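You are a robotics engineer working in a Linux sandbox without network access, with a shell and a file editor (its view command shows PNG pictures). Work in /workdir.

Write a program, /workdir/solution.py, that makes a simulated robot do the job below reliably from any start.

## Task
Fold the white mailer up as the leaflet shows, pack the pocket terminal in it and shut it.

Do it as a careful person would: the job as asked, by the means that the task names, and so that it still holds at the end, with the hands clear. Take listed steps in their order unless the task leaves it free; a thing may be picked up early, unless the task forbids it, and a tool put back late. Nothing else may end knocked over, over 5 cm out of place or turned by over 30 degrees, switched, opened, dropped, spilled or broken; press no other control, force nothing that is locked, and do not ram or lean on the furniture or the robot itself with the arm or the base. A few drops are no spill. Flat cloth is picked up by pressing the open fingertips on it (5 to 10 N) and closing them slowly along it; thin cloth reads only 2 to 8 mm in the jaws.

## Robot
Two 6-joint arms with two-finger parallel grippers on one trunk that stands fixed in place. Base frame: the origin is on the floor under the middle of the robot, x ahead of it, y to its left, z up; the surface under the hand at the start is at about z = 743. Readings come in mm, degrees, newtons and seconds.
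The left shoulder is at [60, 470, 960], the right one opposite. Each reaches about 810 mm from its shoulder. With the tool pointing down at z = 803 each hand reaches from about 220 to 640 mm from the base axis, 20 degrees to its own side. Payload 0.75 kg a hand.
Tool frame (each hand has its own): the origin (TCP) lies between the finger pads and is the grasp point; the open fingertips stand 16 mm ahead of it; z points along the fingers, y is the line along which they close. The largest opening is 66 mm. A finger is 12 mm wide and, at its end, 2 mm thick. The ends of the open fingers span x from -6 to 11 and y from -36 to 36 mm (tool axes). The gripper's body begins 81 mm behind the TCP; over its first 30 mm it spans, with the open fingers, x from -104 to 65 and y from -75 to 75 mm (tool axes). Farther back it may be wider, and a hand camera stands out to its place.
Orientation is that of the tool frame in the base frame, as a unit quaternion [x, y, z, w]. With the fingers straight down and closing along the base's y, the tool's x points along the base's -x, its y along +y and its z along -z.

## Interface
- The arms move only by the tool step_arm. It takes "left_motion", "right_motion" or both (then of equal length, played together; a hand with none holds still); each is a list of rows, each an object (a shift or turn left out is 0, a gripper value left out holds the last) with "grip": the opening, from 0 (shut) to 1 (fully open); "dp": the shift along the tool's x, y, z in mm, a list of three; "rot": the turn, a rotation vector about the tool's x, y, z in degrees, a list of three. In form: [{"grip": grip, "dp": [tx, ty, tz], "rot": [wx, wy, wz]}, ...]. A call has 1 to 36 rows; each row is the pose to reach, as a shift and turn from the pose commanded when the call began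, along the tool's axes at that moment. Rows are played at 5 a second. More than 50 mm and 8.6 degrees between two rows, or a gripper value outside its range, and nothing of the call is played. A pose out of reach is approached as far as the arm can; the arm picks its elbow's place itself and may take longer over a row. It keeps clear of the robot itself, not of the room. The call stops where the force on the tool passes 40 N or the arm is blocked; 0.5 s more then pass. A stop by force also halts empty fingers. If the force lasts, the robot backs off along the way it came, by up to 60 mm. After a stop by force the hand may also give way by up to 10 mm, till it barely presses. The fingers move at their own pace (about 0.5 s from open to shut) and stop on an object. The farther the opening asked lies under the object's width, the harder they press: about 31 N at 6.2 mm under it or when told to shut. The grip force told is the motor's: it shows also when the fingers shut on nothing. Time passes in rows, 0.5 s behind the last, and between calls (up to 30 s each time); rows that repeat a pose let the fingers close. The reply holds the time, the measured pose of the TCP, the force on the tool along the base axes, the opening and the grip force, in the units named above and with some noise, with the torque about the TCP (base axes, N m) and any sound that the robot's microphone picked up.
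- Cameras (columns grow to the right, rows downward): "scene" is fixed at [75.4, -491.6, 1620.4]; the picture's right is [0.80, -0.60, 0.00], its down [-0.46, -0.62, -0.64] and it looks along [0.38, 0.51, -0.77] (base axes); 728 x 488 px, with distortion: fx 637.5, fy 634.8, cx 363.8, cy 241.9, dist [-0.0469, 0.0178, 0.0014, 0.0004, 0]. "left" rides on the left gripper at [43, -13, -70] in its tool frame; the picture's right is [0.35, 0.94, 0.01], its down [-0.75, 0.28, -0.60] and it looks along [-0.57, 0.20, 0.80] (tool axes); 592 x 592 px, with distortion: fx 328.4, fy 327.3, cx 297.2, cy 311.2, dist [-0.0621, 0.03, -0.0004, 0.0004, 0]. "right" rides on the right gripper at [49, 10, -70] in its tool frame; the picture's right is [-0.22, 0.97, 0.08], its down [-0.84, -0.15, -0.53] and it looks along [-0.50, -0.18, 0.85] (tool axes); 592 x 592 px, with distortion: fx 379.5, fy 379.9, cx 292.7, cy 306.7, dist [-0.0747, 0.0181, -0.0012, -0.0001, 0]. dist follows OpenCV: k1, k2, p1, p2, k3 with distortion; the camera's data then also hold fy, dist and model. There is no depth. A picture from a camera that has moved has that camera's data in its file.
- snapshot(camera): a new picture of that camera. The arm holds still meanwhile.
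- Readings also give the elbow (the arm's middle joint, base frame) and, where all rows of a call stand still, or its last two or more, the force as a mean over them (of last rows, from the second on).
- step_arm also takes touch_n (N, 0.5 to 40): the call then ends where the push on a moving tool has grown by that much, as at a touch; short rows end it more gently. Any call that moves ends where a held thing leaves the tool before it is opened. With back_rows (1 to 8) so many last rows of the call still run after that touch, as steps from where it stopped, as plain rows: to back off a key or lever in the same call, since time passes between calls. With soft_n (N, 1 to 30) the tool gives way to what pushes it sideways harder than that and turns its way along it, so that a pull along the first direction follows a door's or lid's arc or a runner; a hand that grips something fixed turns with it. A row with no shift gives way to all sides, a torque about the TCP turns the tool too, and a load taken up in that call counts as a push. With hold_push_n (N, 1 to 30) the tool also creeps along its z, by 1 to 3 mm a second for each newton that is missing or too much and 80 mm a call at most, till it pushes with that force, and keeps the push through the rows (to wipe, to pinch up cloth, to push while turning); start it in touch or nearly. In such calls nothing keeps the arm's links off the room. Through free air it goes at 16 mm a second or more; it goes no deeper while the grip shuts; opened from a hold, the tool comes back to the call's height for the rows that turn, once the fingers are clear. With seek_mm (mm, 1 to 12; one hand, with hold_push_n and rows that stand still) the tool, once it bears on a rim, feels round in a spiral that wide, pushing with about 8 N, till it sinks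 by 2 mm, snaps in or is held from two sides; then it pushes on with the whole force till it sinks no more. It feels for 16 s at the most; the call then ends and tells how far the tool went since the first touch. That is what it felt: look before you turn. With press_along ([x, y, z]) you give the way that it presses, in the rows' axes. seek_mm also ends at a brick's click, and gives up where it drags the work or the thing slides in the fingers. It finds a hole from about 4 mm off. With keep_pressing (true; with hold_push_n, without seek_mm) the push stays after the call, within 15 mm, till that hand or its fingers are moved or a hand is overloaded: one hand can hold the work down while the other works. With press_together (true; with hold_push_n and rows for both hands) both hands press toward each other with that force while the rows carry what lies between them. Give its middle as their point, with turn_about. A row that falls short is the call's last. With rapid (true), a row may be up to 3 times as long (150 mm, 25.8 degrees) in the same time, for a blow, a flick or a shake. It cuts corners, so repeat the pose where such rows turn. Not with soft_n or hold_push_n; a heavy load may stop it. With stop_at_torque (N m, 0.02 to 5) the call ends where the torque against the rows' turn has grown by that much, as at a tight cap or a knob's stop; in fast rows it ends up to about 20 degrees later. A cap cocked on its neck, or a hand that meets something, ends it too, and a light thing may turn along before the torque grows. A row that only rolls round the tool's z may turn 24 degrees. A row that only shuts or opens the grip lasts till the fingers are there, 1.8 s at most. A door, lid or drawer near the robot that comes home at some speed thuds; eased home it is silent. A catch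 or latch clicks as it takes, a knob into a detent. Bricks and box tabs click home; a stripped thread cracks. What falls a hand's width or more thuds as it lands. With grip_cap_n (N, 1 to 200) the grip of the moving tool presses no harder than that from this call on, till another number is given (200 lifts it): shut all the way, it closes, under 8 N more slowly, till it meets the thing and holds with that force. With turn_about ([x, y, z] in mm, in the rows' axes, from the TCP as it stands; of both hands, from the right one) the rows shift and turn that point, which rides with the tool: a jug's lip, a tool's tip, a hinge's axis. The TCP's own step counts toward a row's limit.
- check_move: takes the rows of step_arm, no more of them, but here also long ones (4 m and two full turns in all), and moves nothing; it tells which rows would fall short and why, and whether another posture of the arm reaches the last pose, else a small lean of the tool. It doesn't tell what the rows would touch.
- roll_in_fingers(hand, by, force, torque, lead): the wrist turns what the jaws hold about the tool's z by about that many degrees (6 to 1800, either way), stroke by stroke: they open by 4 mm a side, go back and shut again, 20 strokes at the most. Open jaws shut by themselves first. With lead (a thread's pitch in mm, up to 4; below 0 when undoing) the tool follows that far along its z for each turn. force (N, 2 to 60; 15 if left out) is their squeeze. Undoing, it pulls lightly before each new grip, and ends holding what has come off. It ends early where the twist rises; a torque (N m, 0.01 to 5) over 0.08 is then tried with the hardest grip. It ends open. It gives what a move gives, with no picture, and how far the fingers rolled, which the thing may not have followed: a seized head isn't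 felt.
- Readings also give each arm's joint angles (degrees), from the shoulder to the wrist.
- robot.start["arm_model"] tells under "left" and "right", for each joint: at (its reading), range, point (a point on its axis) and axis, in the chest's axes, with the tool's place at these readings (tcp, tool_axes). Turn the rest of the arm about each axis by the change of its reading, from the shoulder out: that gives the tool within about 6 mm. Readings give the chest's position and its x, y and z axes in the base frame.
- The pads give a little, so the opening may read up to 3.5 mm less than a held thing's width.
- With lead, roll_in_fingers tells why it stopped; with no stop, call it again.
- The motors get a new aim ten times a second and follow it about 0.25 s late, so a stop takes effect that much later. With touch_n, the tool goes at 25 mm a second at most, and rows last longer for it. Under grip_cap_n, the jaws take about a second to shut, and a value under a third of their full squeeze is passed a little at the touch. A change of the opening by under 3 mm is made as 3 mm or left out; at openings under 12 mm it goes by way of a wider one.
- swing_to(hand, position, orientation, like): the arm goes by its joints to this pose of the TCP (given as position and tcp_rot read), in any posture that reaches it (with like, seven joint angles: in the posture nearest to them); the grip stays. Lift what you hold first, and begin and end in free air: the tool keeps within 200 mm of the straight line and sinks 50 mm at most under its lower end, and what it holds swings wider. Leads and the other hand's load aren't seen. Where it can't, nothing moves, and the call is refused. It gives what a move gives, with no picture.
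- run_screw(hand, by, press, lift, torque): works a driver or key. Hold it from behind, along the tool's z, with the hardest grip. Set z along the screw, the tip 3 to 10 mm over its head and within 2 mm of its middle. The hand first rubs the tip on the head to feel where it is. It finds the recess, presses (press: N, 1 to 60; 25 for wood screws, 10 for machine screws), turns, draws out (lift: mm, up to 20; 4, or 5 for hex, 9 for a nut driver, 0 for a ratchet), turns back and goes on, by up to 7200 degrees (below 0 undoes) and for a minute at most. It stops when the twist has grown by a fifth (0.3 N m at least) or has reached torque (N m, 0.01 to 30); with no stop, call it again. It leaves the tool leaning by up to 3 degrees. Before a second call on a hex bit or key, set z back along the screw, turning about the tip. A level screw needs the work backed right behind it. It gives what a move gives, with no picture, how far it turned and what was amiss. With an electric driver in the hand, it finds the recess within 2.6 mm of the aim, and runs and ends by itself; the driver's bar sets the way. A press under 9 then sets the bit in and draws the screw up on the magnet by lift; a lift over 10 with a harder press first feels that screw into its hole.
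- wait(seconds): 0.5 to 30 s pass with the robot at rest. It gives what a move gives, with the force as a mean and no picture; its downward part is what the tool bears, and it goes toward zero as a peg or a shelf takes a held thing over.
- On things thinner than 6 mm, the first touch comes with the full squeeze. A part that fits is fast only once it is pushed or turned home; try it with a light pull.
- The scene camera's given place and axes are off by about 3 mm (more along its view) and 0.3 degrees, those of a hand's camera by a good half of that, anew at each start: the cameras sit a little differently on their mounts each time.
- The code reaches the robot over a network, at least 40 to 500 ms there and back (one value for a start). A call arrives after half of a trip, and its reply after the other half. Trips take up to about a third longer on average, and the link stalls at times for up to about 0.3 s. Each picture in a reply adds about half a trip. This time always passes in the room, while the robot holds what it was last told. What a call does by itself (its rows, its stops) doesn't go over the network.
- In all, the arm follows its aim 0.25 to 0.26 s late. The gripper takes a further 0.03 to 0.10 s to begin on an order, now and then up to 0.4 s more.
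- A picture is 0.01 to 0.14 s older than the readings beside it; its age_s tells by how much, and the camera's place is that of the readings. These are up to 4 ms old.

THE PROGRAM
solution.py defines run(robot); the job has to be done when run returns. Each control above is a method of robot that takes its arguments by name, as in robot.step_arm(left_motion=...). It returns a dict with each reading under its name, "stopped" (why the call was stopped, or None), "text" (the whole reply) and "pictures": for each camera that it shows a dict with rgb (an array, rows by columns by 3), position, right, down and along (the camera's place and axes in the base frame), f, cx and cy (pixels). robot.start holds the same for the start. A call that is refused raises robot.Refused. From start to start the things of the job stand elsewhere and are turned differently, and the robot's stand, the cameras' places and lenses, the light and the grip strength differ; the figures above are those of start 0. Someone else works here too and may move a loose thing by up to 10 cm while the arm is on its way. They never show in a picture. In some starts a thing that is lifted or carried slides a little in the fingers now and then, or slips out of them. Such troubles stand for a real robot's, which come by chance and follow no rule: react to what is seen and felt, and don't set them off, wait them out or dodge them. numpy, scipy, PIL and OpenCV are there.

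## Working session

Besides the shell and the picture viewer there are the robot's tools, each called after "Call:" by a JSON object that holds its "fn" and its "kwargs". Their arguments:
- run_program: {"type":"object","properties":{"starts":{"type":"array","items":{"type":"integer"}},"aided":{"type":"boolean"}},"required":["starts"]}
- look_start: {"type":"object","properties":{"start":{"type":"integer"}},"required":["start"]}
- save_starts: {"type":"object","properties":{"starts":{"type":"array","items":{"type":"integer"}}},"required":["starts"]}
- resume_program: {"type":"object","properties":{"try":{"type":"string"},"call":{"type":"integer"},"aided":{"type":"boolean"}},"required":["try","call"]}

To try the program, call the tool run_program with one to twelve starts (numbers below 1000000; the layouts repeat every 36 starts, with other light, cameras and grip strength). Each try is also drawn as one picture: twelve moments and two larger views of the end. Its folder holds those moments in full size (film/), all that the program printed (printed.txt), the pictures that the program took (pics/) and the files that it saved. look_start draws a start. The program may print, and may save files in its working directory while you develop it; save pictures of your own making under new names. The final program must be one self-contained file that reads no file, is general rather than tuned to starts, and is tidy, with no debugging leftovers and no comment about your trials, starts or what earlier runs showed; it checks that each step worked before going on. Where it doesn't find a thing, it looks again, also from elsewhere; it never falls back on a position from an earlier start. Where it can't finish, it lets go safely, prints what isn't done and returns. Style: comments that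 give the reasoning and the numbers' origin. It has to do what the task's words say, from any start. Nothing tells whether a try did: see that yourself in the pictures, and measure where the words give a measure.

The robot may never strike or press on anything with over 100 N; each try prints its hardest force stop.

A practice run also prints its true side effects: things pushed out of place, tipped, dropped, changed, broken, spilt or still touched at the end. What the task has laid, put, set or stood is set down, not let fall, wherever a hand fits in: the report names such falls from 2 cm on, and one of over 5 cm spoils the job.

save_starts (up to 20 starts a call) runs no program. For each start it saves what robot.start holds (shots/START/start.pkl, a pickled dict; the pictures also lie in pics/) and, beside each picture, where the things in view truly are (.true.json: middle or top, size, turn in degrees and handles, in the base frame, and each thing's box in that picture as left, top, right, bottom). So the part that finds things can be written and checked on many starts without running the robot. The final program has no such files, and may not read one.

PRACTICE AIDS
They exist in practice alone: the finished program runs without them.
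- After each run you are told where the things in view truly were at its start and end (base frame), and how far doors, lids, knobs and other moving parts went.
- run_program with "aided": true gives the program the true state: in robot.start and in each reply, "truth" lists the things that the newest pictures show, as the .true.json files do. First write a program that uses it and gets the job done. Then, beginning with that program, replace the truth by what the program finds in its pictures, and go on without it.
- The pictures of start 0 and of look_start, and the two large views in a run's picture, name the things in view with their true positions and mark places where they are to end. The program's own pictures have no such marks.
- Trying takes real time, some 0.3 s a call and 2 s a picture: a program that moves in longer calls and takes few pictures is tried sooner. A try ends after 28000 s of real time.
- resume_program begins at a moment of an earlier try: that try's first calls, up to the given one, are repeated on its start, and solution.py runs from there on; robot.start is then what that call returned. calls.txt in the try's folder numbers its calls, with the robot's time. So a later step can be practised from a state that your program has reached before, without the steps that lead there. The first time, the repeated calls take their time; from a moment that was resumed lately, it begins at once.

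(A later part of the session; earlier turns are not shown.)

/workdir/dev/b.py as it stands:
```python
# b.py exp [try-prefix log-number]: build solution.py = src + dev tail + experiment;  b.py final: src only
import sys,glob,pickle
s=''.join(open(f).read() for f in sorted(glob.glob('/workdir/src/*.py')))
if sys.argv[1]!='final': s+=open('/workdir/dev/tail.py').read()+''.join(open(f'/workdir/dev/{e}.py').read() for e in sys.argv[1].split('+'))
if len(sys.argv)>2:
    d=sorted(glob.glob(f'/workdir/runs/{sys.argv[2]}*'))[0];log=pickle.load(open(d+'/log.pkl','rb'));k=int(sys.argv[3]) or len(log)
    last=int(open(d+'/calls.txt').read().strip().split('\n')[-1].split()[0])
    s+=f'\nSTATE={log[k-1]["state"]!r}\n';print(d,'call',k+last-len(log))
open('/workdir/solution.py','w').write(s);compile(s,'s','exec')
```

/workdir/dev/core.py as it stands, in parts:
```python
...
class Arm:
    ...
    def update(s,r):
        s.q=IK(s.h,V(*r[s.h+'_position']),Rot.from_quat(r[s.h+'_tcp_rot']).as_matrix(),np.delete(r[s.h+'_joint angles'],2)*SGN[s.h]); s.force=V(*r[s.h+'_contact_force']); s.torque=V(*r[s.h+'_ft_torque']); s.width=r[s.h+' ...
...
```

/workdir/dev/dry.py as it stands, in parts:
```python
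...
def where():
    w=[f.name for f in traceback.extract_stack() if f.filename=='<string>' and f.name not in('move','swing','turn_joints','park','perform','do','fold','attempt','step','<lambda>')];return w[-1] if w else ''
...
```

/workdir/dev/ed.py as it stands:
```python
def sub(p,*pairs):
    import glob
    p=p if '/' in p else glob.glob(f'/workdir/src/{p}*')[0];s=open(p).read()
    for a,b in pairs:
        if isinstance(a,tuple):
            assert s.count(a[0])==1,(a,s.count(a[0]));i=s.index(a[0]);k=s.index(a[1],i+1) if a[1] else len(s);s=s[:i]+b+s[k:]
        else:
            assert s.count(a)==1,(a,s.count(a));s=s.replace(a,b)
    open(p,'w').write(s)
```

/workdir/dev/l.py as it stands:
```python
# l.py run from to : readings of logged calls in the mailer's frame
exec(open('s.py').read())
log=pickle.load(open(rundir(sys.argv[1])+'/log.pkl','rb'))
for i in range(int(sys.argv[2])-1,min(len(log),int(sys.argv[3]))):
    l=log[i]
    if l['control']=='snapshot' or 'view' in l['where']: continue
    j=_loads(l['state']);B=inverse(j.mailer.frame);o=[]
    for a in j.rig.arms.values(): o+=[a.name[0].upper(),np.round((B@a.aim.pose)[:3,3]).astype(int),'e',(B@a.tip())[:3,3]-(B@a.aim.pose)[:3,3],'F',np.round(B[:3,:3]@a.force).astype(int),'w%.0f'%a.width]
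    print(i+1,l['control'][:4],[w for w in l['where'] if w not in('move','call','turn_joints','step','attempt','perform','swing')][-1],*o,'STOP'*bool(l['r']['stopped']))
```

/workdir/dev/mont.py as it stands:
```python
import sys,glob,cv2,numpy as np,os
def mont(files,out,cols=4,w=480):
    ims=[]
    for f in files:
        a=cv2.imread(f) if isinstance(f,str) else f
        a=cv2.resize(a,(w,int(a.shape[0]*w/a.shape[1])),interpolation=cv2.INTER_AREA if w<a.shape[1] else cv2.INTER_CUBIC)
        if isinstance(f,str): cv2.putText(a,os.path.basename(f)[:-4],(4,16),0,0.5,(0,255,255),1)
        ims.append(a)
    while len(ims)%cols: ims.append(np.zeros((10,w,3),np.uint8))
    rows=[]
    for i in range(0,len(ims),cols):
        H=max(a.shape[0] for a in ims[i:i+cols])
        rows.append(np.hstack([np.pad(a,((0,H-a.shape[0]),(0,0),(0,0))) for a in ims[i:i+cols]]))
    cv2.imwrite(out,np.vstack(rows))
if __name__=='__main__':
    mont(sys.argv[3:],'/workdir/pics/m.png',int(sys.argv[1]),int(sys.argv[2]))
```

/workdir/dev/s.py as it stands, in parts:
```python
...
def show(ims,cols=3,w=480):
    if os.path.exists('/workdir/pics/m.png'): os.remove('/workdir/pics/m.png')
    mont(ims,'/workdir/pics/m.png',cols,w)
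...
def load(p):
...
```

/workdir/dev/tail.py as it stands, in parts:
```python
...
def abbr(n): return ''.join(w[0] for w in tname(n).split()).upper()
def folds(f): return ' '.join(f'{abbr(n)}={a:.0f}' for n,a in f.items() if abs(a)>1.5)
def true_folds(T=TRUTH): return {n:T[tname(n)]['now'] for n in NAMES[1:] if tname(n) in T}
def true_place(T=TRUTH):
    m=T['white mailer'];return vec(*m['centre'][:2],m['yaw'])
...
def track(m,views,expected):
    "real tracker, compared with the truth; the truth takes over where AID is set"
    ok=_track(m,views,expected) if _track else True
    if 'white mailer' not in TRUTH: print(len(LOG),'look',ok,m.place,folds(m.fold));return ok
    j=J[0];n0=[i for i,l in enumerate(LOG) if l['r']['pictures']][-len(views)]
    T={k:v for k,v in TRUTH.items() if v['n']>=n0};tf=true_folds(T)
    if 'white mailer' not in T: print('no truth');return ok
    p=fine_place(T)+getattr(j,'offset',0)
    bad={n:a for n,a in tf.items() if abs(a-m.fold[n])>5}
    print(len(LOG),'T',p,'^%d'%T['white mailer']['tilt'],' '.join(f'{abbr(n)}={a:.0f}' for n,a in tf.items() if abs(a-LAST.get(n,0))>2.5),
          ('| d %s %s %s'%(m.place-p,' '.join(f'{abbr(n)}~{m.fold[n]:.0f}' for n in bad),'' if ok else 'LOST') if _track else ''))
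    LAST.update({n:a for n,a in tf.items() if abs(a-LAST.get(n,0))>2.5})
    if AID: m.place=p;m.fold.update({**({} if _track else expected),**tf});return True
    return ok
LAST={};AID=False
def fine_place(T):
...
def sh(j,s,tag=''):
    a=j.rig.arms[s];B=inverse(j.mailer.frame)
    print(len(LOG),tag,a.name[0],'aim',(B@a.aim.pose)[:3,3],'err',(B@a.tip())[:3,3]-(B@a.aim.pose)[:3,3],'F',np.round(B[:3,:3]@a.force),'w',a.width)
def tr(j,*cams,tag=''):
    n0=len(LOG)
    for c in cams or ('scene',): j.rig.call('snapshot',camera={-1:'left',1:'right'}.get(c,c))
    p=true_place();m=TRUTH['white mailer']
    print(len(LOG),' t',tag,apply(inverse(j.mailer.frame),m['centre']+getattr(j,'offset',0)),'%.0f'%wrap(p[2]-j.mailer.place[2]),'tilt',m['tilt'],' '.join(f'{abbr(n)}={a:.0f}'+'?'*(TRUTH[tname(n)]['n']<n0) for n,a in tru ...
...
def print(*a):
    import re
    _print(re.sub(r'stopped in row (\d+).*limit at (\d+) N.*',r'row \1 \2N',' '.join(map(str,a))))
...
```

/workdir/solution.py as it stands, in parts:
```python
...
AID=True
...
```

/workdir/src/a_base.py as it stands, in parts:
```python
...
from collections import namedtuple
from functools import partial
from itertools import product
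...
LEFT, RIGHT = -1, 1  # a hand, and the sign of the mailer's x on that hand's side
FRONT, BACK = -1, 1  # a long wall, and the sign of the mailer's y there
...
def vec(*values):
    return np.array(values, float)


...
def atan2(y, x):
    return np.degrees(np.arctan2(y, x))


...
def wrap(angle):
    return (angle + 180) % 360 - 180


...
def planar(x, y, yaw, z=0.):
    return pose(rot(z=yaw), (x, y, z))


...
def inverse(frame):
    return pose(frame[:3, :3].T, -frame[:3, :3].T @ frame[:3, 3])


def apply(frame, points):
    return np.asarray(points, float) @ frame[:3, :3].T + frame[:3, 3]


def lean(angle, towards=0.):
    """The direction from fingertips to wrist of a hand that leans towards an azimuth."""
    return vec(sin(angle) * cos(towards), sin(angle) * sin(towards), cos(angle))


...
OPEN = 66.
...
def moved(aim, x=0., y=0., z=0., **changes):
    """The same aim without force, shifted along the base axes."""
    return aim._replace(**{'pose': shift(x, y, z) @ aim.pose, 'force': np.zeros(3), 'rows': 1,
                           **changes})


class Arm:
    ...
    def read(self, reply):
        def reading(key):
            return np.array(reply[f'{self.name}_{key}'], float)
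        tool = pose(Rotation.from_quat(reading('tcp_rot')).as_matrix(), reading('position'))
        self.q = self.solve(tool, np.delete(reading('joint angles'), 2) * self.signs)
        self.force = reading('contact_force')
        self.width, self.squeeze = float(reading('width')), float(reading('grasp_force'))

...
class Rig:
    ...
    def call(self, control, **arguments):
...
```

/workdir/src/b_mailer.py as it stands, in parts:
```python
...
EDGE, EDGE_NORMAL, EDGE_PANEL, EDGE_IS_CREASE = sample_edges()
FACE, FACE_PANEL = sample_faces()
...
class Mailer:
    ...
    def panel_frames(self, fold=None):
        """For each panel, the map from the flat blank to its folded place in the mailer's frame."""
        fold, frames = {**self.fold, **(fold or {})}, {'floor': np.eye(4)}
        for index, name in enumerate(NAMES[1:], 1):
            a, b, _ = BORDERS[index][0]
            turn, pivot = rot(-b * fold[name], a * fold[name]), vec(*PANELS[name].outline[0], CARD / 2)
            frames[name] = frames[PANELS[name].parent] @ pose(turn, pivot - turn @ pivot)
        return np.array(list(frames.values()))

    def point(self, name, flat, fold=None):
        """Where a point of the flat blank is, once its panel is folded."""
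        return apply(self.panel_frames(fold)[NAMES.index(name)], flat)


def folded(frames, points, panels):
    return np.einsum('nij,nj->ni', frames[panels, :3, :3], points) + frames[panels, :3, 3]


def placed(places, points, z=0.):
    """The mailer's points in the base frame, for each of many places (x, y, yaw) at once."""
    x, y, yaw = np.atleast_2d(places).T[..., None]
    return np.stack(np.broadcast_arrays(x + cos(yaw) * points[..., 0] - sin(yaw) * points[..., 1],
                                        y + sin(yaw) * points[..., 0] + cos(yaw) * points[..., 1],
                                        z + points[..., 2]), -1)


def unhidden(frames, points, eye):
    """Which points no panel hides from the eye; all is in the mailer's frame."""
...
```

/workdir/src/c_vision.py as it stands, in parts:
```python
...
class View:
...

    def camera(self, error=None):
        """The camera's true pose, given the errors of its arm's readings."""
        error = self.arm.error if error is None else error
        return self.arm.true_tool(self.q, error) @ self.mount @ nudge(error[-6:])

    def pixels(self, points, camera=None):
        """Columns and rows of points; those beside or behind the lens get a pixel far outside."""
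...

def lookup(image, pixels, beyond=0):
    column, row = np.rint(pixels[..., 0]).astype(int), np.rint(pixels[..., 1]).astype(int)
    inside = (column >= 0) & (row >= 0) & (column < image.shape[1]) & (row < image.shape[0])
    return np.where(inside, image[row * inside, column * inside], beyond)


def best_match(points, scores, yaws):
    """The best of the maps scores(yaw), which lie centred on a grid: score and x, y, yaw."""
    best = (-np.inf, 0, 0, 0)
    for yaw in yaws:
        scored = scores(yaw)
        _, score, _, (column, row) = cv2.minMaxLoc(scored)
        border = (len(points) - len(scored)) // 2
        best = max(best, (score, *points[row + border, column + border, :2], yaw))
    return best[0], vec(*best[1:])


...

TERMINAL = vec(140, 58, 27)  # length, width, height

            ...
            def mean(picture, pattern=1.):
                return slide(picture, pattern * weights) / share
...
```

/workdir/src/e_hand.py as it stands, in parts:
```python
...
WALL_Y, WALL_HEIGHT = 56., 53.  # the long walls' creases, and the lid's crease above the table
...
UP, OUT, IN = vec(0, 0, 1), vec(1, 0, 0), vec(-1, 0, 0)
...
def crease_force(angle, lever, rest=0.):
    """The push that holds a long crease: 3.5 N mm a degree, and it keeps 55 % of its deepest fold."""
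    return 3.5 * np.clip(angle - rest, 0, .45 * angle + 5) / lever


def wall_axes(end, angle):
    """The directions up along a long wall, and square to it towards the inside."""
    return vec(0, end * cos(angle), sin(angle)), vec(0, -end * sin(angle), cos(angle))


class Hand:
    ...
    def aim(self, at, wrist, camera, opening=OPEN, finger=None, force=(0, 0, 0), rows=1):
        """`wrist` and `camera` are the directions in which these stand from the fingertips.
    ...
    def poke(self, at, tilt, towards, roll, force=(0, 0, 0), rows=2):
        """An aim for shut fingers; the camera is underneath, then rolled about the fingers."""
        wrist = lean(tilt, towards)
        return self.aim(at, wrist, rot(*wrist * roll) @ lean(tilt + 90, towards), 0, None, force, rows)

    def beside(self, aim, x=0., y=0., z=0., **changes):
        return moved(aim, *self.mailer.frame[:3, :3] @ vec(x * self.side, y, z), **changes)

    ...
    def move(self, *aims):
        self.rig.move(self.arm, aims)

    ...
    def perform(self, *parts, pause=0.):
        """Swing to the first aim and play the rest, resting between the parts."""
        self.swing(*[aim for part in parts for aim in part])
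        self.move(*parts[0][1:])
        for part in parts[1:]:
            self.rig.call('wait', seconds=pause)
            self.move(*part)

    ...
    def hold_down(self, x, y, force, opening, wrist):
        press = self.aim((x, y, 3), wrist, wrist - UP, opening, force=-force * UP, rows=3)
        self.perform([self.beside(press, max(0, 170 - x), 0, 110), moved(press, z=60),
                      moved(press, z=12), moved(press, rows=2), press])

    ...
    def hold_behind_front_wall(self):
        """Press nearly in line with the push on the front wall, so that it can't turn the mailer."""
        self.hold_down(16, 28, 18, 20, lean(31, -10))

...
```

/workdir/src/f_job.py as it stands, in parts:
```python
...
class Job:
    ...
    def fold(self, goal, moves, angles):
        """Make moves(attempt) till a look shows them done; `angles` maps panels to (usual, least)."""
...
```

```bash
cd /workdir/dev && cat > e1.py <<'E'
from ed import sub
sub('e',("        rest = self.mailer.fold['wall', end]\n","        rest = max(self.mailer.fold['wall', end], 40)\n"),
 (("    def hold_down(","    def hold_floor"),'''    def hold_down(self, x, y, force, opening, wrist):
        """Press lightly first, then add what the reading lacks: the joints' friction adds up to 8 N."""
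        press = self.aim((x, y, 4.5), wrist, wrist - UP, opening, force=-10 * UP, rows=3)
        self.perform([self.beside(press, max(0, 170 - x), 0, 110), moved(press, z=60),
                      moved(press, z=12), moved(press, rows=2), press])
        self.move(press._replace(force=-np.clip(10 + force - self.arm.force[2], 10, force) * UP))

'''),("self.hold_down(30, max(0, 272 - self.mailer.place[0]), 18, 30, lean(20))","self.hold_down(30, max(0, 272 - self.mailer.place[0]), 22, 30, lean(20))"),
("def hold_side_flap(self):","def hold_side_flap(self, force):"),("self.hold_down(162, 0, 26, OPEN","self.hold_down(162, 0, force, OPEN"))
sub('f',("holder.hold_side_flap()","holder.hold_side_flap(28)"),("self.hands[-side].hold_side_flap()","self.hands[-side].hold_side_flap(22)"),("BACK: 158","BACK: 152"))
E
python e1.py; cat > t7.py <<'E'
exec(open('s.py').read())
L=[x for x in load('050') if 91<=x[0]<=95]+[x for x in load('049_start1') if 184<=x[0]<=187]
ims=[]
for n,mk,T,j,w in L[:6]:
    v=mk();g=cv2.GaussianBlur(v.red,(0,0),.6)
    dx,dy=cv2.Sobel(g,-1,1,0)/8,cv2.Sobel(g,-1,0,1)/8
    e=cv2.Canny(np.int16(dx*1000),np.int16(dy*1000),9,20,L2gradient=True)
    im=np.uint8(np.clip(v.rgb*200,0,255))[...,::-1].copy();im[e>0]=(0,0,255);im[v.dark]//=2;ims.append(im)
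show(ims,3,560)
E
python t7.py
```

```text
(no output)
```

View /workdir/pics/m.png

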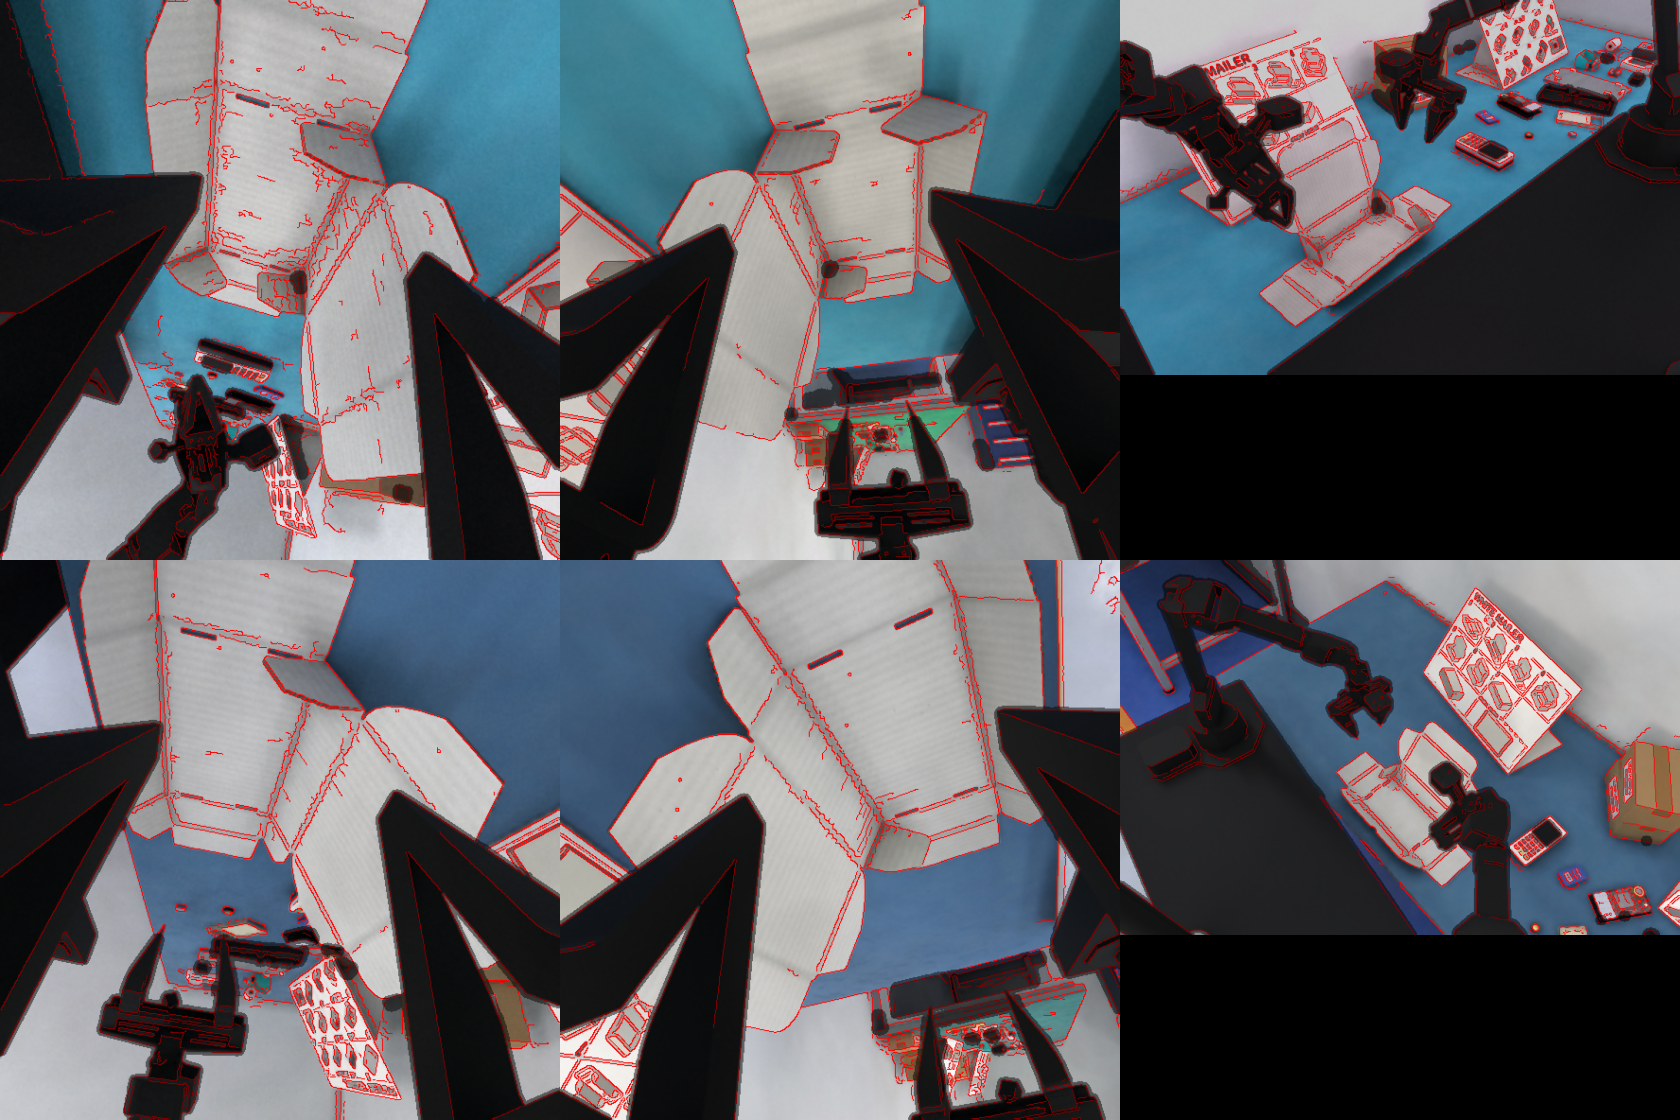

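```bash
cd /workdir/dev && cat > e1.py <<'E'
from ed import sub
sub('a',("from functools import partial","from functools import cached_property, partial"))
sub('b',(("    def point(self, name, flat","\ndef folded("),""),
 ("        return np.array(list(frames.values()))\n\n\n","        return np.array(list(frames.values()))\n\n\n"))
sub('c',('''    def camera(self, error=None):''','''    @cached_property
    def edges(self):
        """For each of eight directions, how near each pixel is to an edge that runs so (0 to 1)."""
        smooth = cv2.GaussianBlur(self.red, (0, 0), .6) * 125  # slopes in thousandths of white
        across, down = cv2.Sobel(smooth, -1, 1, 0), cv2.Sobel(smooth, -1, 0, 1)
        running, reach = atan2(across, -down), 3.5 if self.q is None else 6
        nearness = np.zeros((8, *smooth.shape), np.float32)
        for slope, worth in ((22, .75), (50, 1)):  # faint edges may be the card's ribs
            found = cv2.Canny(np.int16(across), np.int16(down), slope * .6, slope, L2gradient=True)
            for k, layer in enumerate(nearness):
                others = (found == 0) | (abs(wrap(2 * running - 45 * k)) > 45)
                distance = cv2.distanceTransform(np.uint8(others), cv2.DIST_L2, 3)
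                np.maximum(layer, worth * (1 - distance / reach), out=layer)
        return np.moveaxis(nearness, 0, -1)

    def camera(self, error=None):'''),
 (("def lookup(","def best_match"),'''def lookup(image, pixels, beyond=0, *layer):
    column, row = np.rint(pixels[..., 0]).astype(int), np.rint(pixels[..., 1]).astype(int)
    inside = (column >= 0) & (row >= 0) & (column < image.shape[1]) & (row < image.shape[0])
    return np.where(inside, image[(row * inside, column * inside, *layer)], beyond)


'''),
 ('''TERMINAL = vec(140''','''def agreement(mailer, views, places, fold):
    """How well the mailer so folded fits the views, at each place: in all, and for its length.

    An edge in plain sight gains where the picture has one like it, and loses where it has none.
    A face loses where the picture shows table.
    """
    frames, places = mailer.panel_frames(fold), np.atleast_2d(places)
    edge, face = folded(frames, EDGE, EDGE_PANEL), folded(frames, FACE, FACE_PANEL)
    onward = folded(frames, EDGE + np.cross(EDGE_NORMAL, (0, 0, 1)), EDGE_PANEL)
    shows = ~EDGE_IS_CREASE | (abs(vec(0, *fold.values()))[EDGE_PANEL] > 25)
    matched, length, bare = 0, 1, 0
    for view in views:
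        camera = view.camera()
        eye = apply(inverse(planar(*places.mean(0), mailer.table)), camera[:3, 3])
        seen = shows & unhidden(frames, edge, eye)
        here, there, faces = (view.pixels(placed(places, points, mailer.table), camera)
                              for points in (edge[seen], onward[seen], face[::2]))
        across, down = np.moveaxis(there - here, -1, 0)
        direction = np.rint(atan2(down, across) / 22.5).astype(int) % 8
        weight = np.minimum(np.hypot(across, down), 1) * ~lookup(view.dark, here, True)
        matched = matched + (weight * lookup(view.edges, here, 0, direction)).sum(1)
        length, bare = length + weight.sum(1), bare + lookup(view.table, faces).sum(1)
    return matched - .35 * length - bare, matched / length


def track(mailer, views, expected):
    """Fit the mailer's place and folds to the views, and tell whether they fit well.

    `expected` holds the angles that some creases have if the last moves did what they should.
    """
    def slid(place, fold, *rounds):
        for step, count in rounds:  # a turn of 0.4 degrees moves the outer panels by 1 mm
            steps = np.array(list(product(range(-count, count + 1), repeat=3))) * step * (1, 1, .4)
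            parts = np.array_split(place + steps, 1 + len(steps) // 400)
            scores = np.concatenate([agreement(mailer, views, part, fold)[0] for part in parts])
            place = place + steps[scores.argmax()]
        return place

    def bent(place, fold, name, angles):  # a crease keeps its angle unless the views speak against it
        def merit(trial):
            return agreement(mailer, views, place, trial)[0][0] - .4 * abs(trial[name] - fold[name]) ** .5
        return max(({**fold, name: angle} for angle in (fold[name], *angles)), key=merit)

    def first_fit(share, rounds):
        fold = {name: angle + share * (expected.get(name, angle) - angle)
                for name, angle in mailer.fold.items()}
        place = slid(mailer.place, fold, *rounds, (2, 2))
        for name in expected:
            low, high = sorted((mailer.fold[name], expected[name]))
            fold = bent(place, fold, name, np.arange(low - 20, high + 21, 4))
        return agreement(mailer, views, place, fold)[0][0], place, fold

    # Close by first, then as far as someone else may have moved it.
    for rounds in ([(4, 4)], [(9, 13), (4, 2)]):
        _, place, fold = max((first_fit(share, rounds) for share in (1, .5, 0)[:1 + 2 * bool(expected)]),
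                             key=itemgetter(0))
        for changes in (np.arange(-24, 25, 4), (-3, -2, -1, 1, 2, 3)):
            for name in fold:
                fold = bent(place, fold, name, fold[name] + vec(*changes))
            place = slid(place, fold, (1.2, 2), (.4, 2))
        mailer.quality = agreement(mailer, views, place, fold)[1][0]
        if mailer.quality > .5:
            mailer.place, mailer.fold = place, fold
            return True
    return False


TERMINAL = vec(140'''))
E
python e1.py; sed -n '/def panel_frames/,/def placed/p' ../src/b_mailer.py; cat > tk.py <<'E'
# tk.py run [from to] [draw log numbers...]: replay the looks of a run through the tracker
exec(open('s.py').read())
def looks(r):
    L=[x for x in load(r) if 'look' in x[4] and 'overviews' not in x[4]];G=[];cur=[]
    for x in L:
        cur.append(x)
        if 'view' not in x[4]: G.append(cur);cur=[]
    return G
def draw(m,views):
    ims=[]
    for v in views:
        im=np.uint8(np.clip(v.rgb*200,0,255))[...,::-1].copy();fr=m.panel_frames();e=folded(fr,EDGE,EDGE_PANEL)
        s=unhidden(fr,e,apply(inverse(m.frame),v.camera()[:3,3]))
        for p in v.pixels(apply(m.frame,e[s])): cv2.circle(im,tuple(np.int32(p*8)),10,(0,0,255),-1,cv2.LINE_AA,3)
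        ims.append(im)
    return ims
def fine_place(T):
    p=true_place(T);Y=[p[2]]
    for n,d in(('left outer wall',-90),('back wall',0)):
        if n in T: a=T[n]['axis'];Y.append(wrap(atan2(a[1],a[0])+d))
    return vec(*p[:2],np.mean(Y))
if __name__=='__main__':
    a=sys.argv;ims=[];fold=None
    for G in looks(a[1]):
        n=G[-1][0];j=G[-1][3];m=j.mailer
        if len(a)>3 and not int(a[2])<=n<=int(a[3]): continue
        T={};[T.update(x[2]) for x in G];tf=true_folds(T);views=[x[1]() for x in G]
        if fold: m.fold=fold
        exp=getattr(j,'expected',None)
        if exp is None: exp={k:v+7 for k,v in tf.items() if abs(v-m.fold[k])>25};exp.update({k:55 for k in(('wall',1),('wall',-1)) if m.fold[k]<25 and n>90})
        t0=time.time();ok=track(m,views,exp);fold=m.fold
        print(n,ok,'q%.2f'%getattr(m,'quality',0),'%.1fs'%(time.time()-t0),m.place-fine_place(T)-j.offset if T else m.place,' '.join(f'{abbr(k)}={v:.0f}'+(f'({tf[k]:.0f})' if k in tf and abs(tf[k]-v)>3 else '' if k in tf else '?') for k,v in m.fold.items() if abs(v)>3 or abs(tf.get(k,0))>3))
        if str(n) in a[4:]: ims+=draw(m,views)
    if ims: show(ims,3,560)
E
python tk.py 049_start1 0 210 187
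```

```text
    def panel_frames(self, fold=None):
        """For each panel, the map from the flat blank to its folded place in the mailer's frame."""
        fold, frames = {**self.fold, **(fold or {})}, {'floor': np.eye(4)}
        for index, name in enumerate(NAMES[1:], 1):
            a, b, _ = BORDERS[index][0]
            turn, pivot = rot(-b * fold[name], a * fold[name]), vec(*PANELS[name].outline[0], CARD / 2)
            frames[name] = frames[PANELS[name].parent] @ pose(turn, pivot - turn @ pivot)
        return np.array(list(frames.values()))


def folded(frames, points, panels):
    return np.einsum('nij,nj->ni', frames[panels, :3, :3], points) + frames[panels, :3, 3]


def placed(places, points, z=0.):
43 True q0.91 1.7s [ 0.  -0.4  0.2] 
52 True q0.90 1.6s [ 1.1 -0.8  0.3] 
61 True q0.51 1.8s [ -1.7 -17.7   0.3] LWT=5(0) LLW=21(0) LFE=12(0) LBE=16(0) ROW=-8(-0) RWT=6(0) RLW=-19(0) RFE=-8(0) RBE=-12(0)
66 True q0.89 1.8s [ 0.4 -0.8  0.2] 
75 True q0.89 1.6s [ 1.2  0.2 -0.5] 
84 True q0.89 1.6s [ 1.2 -0.  -0.3] LLW=4(0)
128 True q0.84 2.4s [ 0.2 -0.5  0.4] BW=45? LBE=13
143 True q0.82 2.2s [1.  0.2 0.5] FW=54? BW=45? LWT=4 LBE=13 RFE=15
155 True q0.78 1.7s [ 0.2 -0.6  0.3] FW=54? BW=61? TF=4(0) LWT=4 LLW=5(2) LBE=13 RLW=4(0) RFE=14
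170 True q0.79 1.7s [ 0.  -0.4  0.3] FW=54? BW=61 TF=4(0) LWT=4 LLW=5(2) LBE=13 RLW=4(0) RFE=14
187 True q0.82 2.3s [ 0.  -0.8  0.2] FW=47? BW=57? LWT=4 LBE=79 RFE=14
190 True q0.83 1.7s [ 0.  -0.8  0.2] FW=47? BW=57? LWT=4 LBE=79 RFE=14
203 True q0.82 1.7s [-0.4 -1.2  0.4] FW=47? BW=57? LWT=4 LBE=80 RFE=14
206 True q0.82 1.7s [ 0.  -0.8  0.3] FW=46? BW=57? LWT=4 LLW=4 LBE=80 RFE=14
```

View /workdir/pics/m.png

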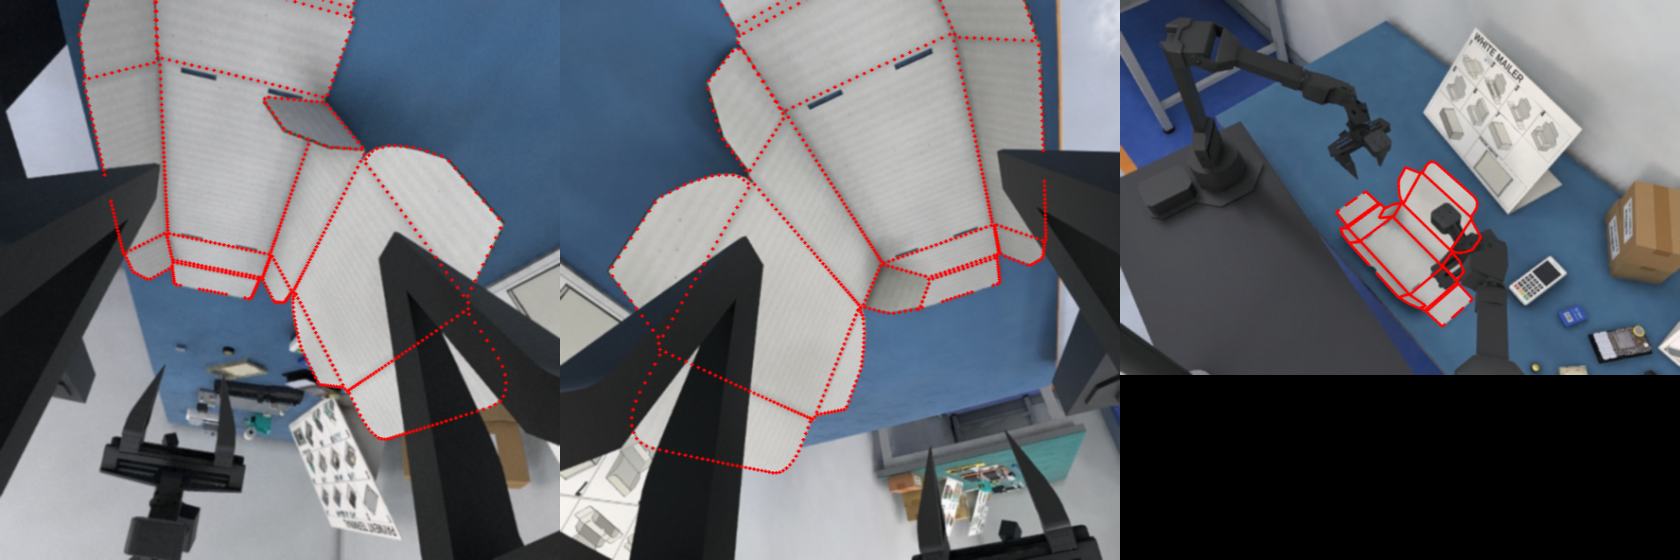

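```bash
cd /workdir/dev; cat > e1.py <<'E'
from ed import sub
sub('c',("if mailer.quality > .5:","if mailer.quality > least:"),("for rounds in ([(4, 4)], [(9, 13), (4, 2)]):","for rounds, least in (([(4, 4)], .66), ([(9, 13), (4, 2)], .55)):"))
sub('/workdir/dev/tail.py',("LAST={};AID=False","""_look=Job.look
def look(j,e=None): j.expected=e or {};return _look(j,e)
Job.look=look
LAST={};AID=False"""),
 (("    print(len(LOG),'T',p,","    if AID:"),"""    print(len(LOG),'T',np.round(m.place).astype(int),'q%.0f'%(100*m.quality),*([m.place-p] if abs(m.place-p).max()>2 else []),' '.join(f'{abbr(n)}={a:.0f}'+(f'({tf[n]:.0f})' if n in bad else '') for n,a in m.fold.items() if abs(a-LAST.get(n,0))>4.5 or n in bad),'LOST'*(not ok),'TILT'*(T['white mailer']['tilt']>3))
    LAST.update({n:a for n,a in m.fold.items() if abs(a-LAST.get(n,0))>4.5})
"""),("    if 'white mailer' not in TRUTH: print(len(LOG),'look',ok,m.place,folds(m.fold));return ok\n",""),
("    if 'white mailer' not in T: print('no truth');return ok\n    p=fine_place(T)+getattr(j,'offset',0)","    p=fine_place(T)+getattr(j,'offset',0) if 'white mailer' in T else m.place"),
("(T['white mailer']['tilt']>3)","(T.get('white mailer',{}).get('tilt',0)>3)"),("abs(a-m.fold[n])>5}","abs(a-m.fold[n])>6}"))
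E
python e1.py; cat > x.py <<'E'
def main(j):
    j.look({('wall',1):55,('wall',-1):55});steps(j,6)
E
python b.py x 049_start13 131
```

```text
/workdir/runs/049_start13 call 131
```

Call:
{"fn": "resume_program", "kwargs": {"try": "049_start13", "call": 131, "aided": true}}

```text
start 13: the program ran to its end; ended at 497 s after 121 calls; force stops 1, the hardest at 44 N; side effects: none; picture: runs/051_start13/film.png
truly, at the start (base frame, mm): white mailer middle [278.0, 50.0, 732.0], turned -106.0 degrees; pocket terminal middle [392.0, -216.0, 745.0], turned 18.0 degrees; white mailer inside top [282.0, 49.0, 733.0], turned -106.0 degrees; white mailer left back ear middle [388.0, 142.0, 732.0], turned to 0.0 degrees (shut 90.0, open 0.0); white mailer left outer wall middle [311.0, 168.0, 732.0], turned to 0.0 degrees (shut 90.0, open 0.0); white mailer left wall top middle [319.0, 195.0, 732.0], turned to 0.0 degrees (shut 90.0, open 0.0); white mailer left lid wing middle [466.0, 108.0, 732.0], turned to 0.0 degrees (shut 90.0, open 0.0); white mailer left inner wall middle [327.0, 222.0, 732.0], turned to 0.0 degrees (shut 90.0, open 0.0); white mailer back wall middle [357.0, 28.0, 732.0], turned to -0.0 degrees (shut 90.0, open 0.0); white mailer lid middle [435.0, 6.0, 732.0], turned to -0.0 degrees (shut 90.0, open 0.0); white mailer left front ear middle [233.0, 186.0, 732.0], turned to -0.0 degrees (shut 90.0, open 0.0); white mailer right lid wing middle [408.0, -98.0, 732.0], turned to 0.0 degrees (shut 90.0, open 0.0); white mailer right back ear middle [323.0, -85.0, 732.0], turned to 0.0 degrees (shut 90.0, open 0.0); white mailer tuck flap middle [509.0, -16.0, 732.0], turned to -0.0 degrees (shut 90.0, open 0.0); white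 mailer front wall middle [199.0, 73.0, 732.0], turned to 0.0 degrees (shut 90.0, open 0.0); white mailer right inner wall middle [229.0, -121.0, 732.0], turned to 0.0 degrees (shut 90.0, open 0.0)
truly, at the end (base frame, mm): white mailer middle [378.0, 38.0, 732.0], turned -84.0 degrees; pocket terminal middle [389.0, -348.0, 745.0], turned 89.0 degrees; white mailer inside top [382.0, 38.0, 733.0], turned -84.0 degrees; white mailer left lid wing middle [448.0, 152.0, 838.0], turned to 1.0 degrees (shut 90.0, open 0.0); white mailer right lid wing middle [469.0, -61.0, 838.0], turned to -0.8 degrees (shut 90.0, open 0.0); white mailer left back ear middle [406.0, 136.0, 762.0], turned to 86.4 degrees (shut 90.0, open 0.0); white mailer tuck flap middle [476.0, 47.0, 912.0], turned to -0.0 degrees (shut 90.0, open 0.0); white mailer right back ear middle [456.0, -72.0, 755.0], turned to -14.2 degrees (shut 90.0, open 0.0); white mailer right front ear middle [318.0, -81.0, 756.0], turned to -38.1 degrees (shut 90.0, open 0.0); white mailer right wall top middle [393.0, -112.0, 732.0], turned to -0.3 degrees (shut 90.0, open 0.0); white mailer lid middle [458.0, 46.0, 836.0], turned to 0.1 degrees (shut 90.0, open 0.0); white mailer right inner wall middle [395.0, -139.0, 732.0], turned to 0.3 degrees (shut 90.0, open 0.0); white mailer right outer wall middle [390.0, -84.0, 732.0], turned to 0.0 degrees (shut 90.0, open 0.0); white mailer left wall top middle [363.0, 187.0, 732.0], turned to 1.1 degrees (shut 90.0, open 0.0); white mailer left inner wall middle [361.0, 215.0, 733.0], turned to 0.8 degrees (shut 90.0, open 0.0); white mailer left outer wall middle [366.0, 159.0, 732.0], turned to 0.0 degrees (shut 90.0, open 0.0)
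truly, parts that move: white mailer left back ear turns from 90 (shut) to 0 (open) degrees: 0 at the start, -32.5 to 145.8 on the way, 86.4 at the end; white mailer left outer wall turns from 90 (shut) to 0 (open) degrees: 0 at the start, 0 to 0.5 on the way, 0 at the end; white mailer left wall top turns from 90 (shut) to 0 (open) degrees: 0 at the start, 0 to 1.2 on the way, 1.1 at the end; white mailer left lid wing turns from 90 (shut) to 0 (open) degrees: 0 at the start, -0.5 to 1.2 on the way, 1 at the end; white mailer left inner wall turns from 90 (shut) to 0 (open) degrees: 0 at the start, 0 to 0.9 on the way, 0.8 at the end; white mailer back wall turns from 90 (shut) to 0 (open) degrees: -0 at the start, -0 to 153.7 on the way, 76.6 at the end; white mailer lid turns from 90 (shut) to 0 (open) degrees: -0 at the start, -0.7 to 1.4 on the way, 0.1 at the end; white mailer left front ear turns from 90 (shut) to 0 (open) degrees: -0 at the start, -71.4 to 0.3 on the way, -38.5 at the end
3 T [363  56 -88] q81 FW=55 BW=47 LBE=13 RFE=12  
standing the long walls upright: the left arm was stopped: row 21 44N
23 T [384  39 -84] q78 FW=71  
37 T [384  40 -84] q76 FW=96 LFE=-2(-38) RFE=-1(-38)  
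50 T [382  40 -84] q77 BW=91 TF=5 LBE=-10 RFE=-28(-38) RBE=-13  
70 T [382  40 -84] q78 BW=75 LLW=6 LBE=86 RFE=-40  
73 T [382  40 -84] q77   
87 T [382  40 -84] q78 TF=8(-0)  
90 T [382  40 -84] q77 TF=8(-0)  
104 T [382  40 -84] q78 TF=8(-0)  
107 T [382  40 -84] q78 TF=8(-0)  
121 T [382  40 -84] q77 FW=90 TF=7(-0)  
121 UNFINISHED folding the ears in
cpu 25
```

```bash
cd /workdir/dev && python l.py 051 4 9; python l.py 051 24 31; python l.py 051 38 45; ls ../runs/051_start13/film; python tk.py 051 0 37 23 37
```

```text
4 swin hold_down L [-153   14  167] e [0.2 0.2 1.5] F [ 0  1 -1] w66 R [155  14 167] e [ 17.   13.3 -55.1] F [-1  1  1] w66 
5 step hold_down L [-153   14  167] e [0.2 0.2 1.6] F [ 0  2 -1] w66 R [16 28  4] e [-2.4 -1.2  1.3] F [ 4 -4 12] w20 
6 step hold_down L [-153   14  167] e [0.2 0.2 1.6] F [ 1  1 -1] w66 R [16 28  4] e [-2.4 -1.1  1.1] F [ 4 -2 19] w20 
7 swin crease_wall L [-153   14  167] e [  -8.  -112.2  -70.5] F [1 1 0] w66 R [16 28  4] e [-2.4 -1.1  1.1] F [ 4 -1 17] w20 
8 step crease_wall L [-40 -24  25] e [  1.8 -12.5   4.4] F [ 0 -1  1] w0 R [16 28  4] e [3.8 8.3 1.5] F [-1  1  2] w20 STOP
9 step withdraw L [-38 -36  30] e [ 2.  -0.1  3.5] F [-1 -3 -2] w24 R [16 28  4] e [4.2 9.6 1.9] F [0 1 0] w20 
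24 swin hold_down L [-171    6  167] e [-0.7  1.4 -2.1] F [-1 -1  0] w66 R [136 -14 167] e [ 36.   41.6 -54.5] F [0 0 2] w66 
25 step hold_down L [-171    6  167] e [-0.6  1.4 -2.1] F [-1 -2  0] w66 R [16 28  4] e [-1.2 -0.8  1.1] F [ 4 -4 13] w20 
26 step hold_down L [-171    6  167] e [-0.6  1.4 -2.1] F [-2 -2  0] w66 R [16 28  4] e [-1.3 -0.7  1. ] F [ 4 -3 18] w20 
27 swin crease_wall L [-171    6  167] e [  9.8 -93.6 -62.4] F [1 1 0] w66 R [16 28  4] e [-1.3 -0.7  1. ] F [ 3 -3 18] w20 
28 step crease_wall L [-40 -22  22] e [ 2.7 -4.6  2.4] F [ -4 -10  14] w0 R [16 28  4] e [-1.1 -0.5  0.9] F [ 3 -2 17] w20 
29 wait crease_wall L [-40 -22  22] e [-1.2  1.6 -2.2] F [ 0 -2  6] w0 R [16 28  4] e [-1.2 -0.6  1. ] F [ 2 -2 18] w20 
30 step crease_wall L [-190  -86  119] e [-0.3 -1.4 -0.9] F [ 0  1 -1] w66 R [16 28  4] e [-1.2 -0.6  1. ] F [ 4 -1 18] w20 
31 step lift_off L [-190  -86  119] e [-0.6 -2.5 -0.2] F [ 1  2 -1] w66 R [190  28 115] e [ 0.6 -1.4 -1.7] F [-1  2 -1] w20 
38 swin hold_down L [-153   25  167] e [-1.  -0.1 -2.1] F [-2 -2  0] w66 R [154   5 167] e [ 17.5  -4.7 -54.2] F [0 0 1] w66 
39 step hold_down L [-153   25  167] e [-1.  -0.1 -2.1] F [-1 -2 -1] w66 R [162   0   4] e [0.6 0.5 0.2] F [ 4 -3 12] w66 
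40 step hold_down L [-153   25  167] e [-1.  -0.1 -2.1] F [-2 -2  0] w66 R [162   0   4] e [0.6 0.6 0. ] F [ 2 -3 25] w66 
41 swin crease_wall L [-153   25  167] e [-38.7  85.4 -71.3] F [-1 -3  0] w66 R [162   0   4] e [0.6 0.6 0. ] F [ 4 -2 27] w66 
42 step crease_wall L [-70  18  24] e [2.2 1.3 5.5] F [-2  1 15] w0 R [162   0   4] e [0.4 0.7 0. ] F [ 2  0 24] w66 
43 wait crease_wall L [-70  18  24] e [ 2.1 -1.6  0.6] F [-1  1  7] w0 R [162   0   4] e [0.4 0.7 0. ] F [ 1 -1 27] w66 
44 step crease_wall L [-220   94  149] e [-0.9 -1.3 -2.5] F [ 1  2 -2] w66 R [162   0   4] e [0.4 0.6 0. ] F [ 3 -1 28] w66 
45 step lift_off L [-220   94  149] e [-0.9 -1.7 -2.7] F [ 0  2 -1] w66 R [190   0 114] e [-0.6 -2.1 -2.8] F [-1  1 -1] w66 
00_231s.png
01_232s.png
02_260s.png
03_279s.png
04_300s.png
05_332s.png
06_388s.png
07_414s.png
08_428s.png
09_461s.png
10_489s.png
11_497s.png
3 True q0.81 2.0s [-0.2  1.2  0. ] FW=55? BW=47? TF=-4? LBE=13 RFE=12
23 True q0.78 1.8s [ 0.2  0.4 -0.2] FW=71 BW=43? TF=-4? LBE=12 RFE=8
37 True q0.75 1.8s [ 0.2  0.4 -0.2] FW=95? BW=43? LFE=-1(-38) LBE=12 RFE=-17(-38)
```

View /workdir/pics/m.png

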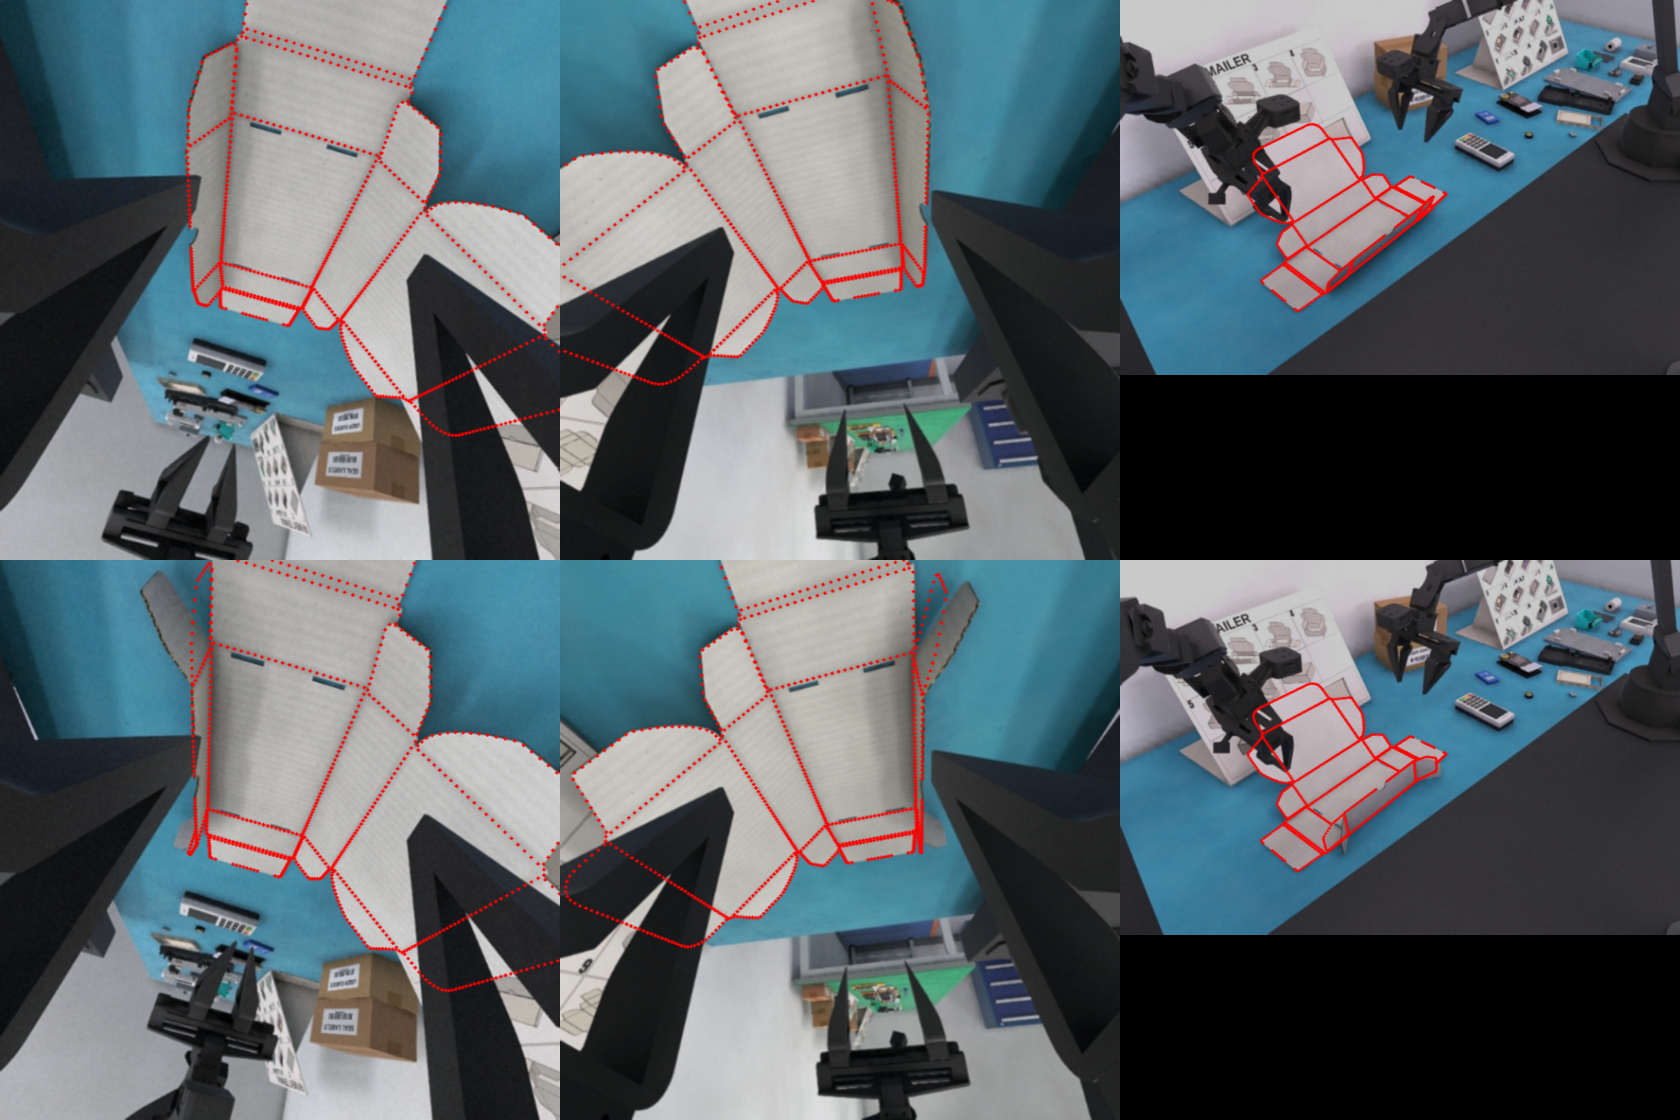

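```bash
cd /workdir/dev && cat > x.py <<'E'
def main(j):
    j.look({('wall',1):55,('wall',-1):55});h=j.hands[LEFT];j.hands[RIGHT].hold_behind_front_wall()
    def at(end,T,angle,gap=0,rest=50):
        T=np.array(T);along,inward=wall_axes(end,angle);x,up,*p=(np.interp(angle,T[:,0],c) for c in T.T[1:])
        return h.poke(vec(x,WALL_Y*end,0)+up*along-(3+gap)*inward,*p,crease_force(angle,up,rest)*inward*(gap==0))
    A=partial(at,FRONT,((50,40,44,50,8,-40),(90,40,44,50,3,-15),(125,40,44,45,0,0),(160,40,44,42,0,0)))
    h.perform([h.beside(A(55,13),120,0,70),h.beside(A(55,13),80),A(55,13)]);tr(j,-1)
    for a in(75,95,115,128,138):
        h.move(A(a-8),A(a));sh(j,-1,a);tr(j,-1,1)
    j.rig.call('wait',seconds=5);sh(j,-1);tr(j,-1,1)
    h.move(A(115),A(90,8),A(75,16));tr(j,-1,1)
E
python b.py x 049_start13 131
```

```text
/workdir/runs/049_start13 call 131
```

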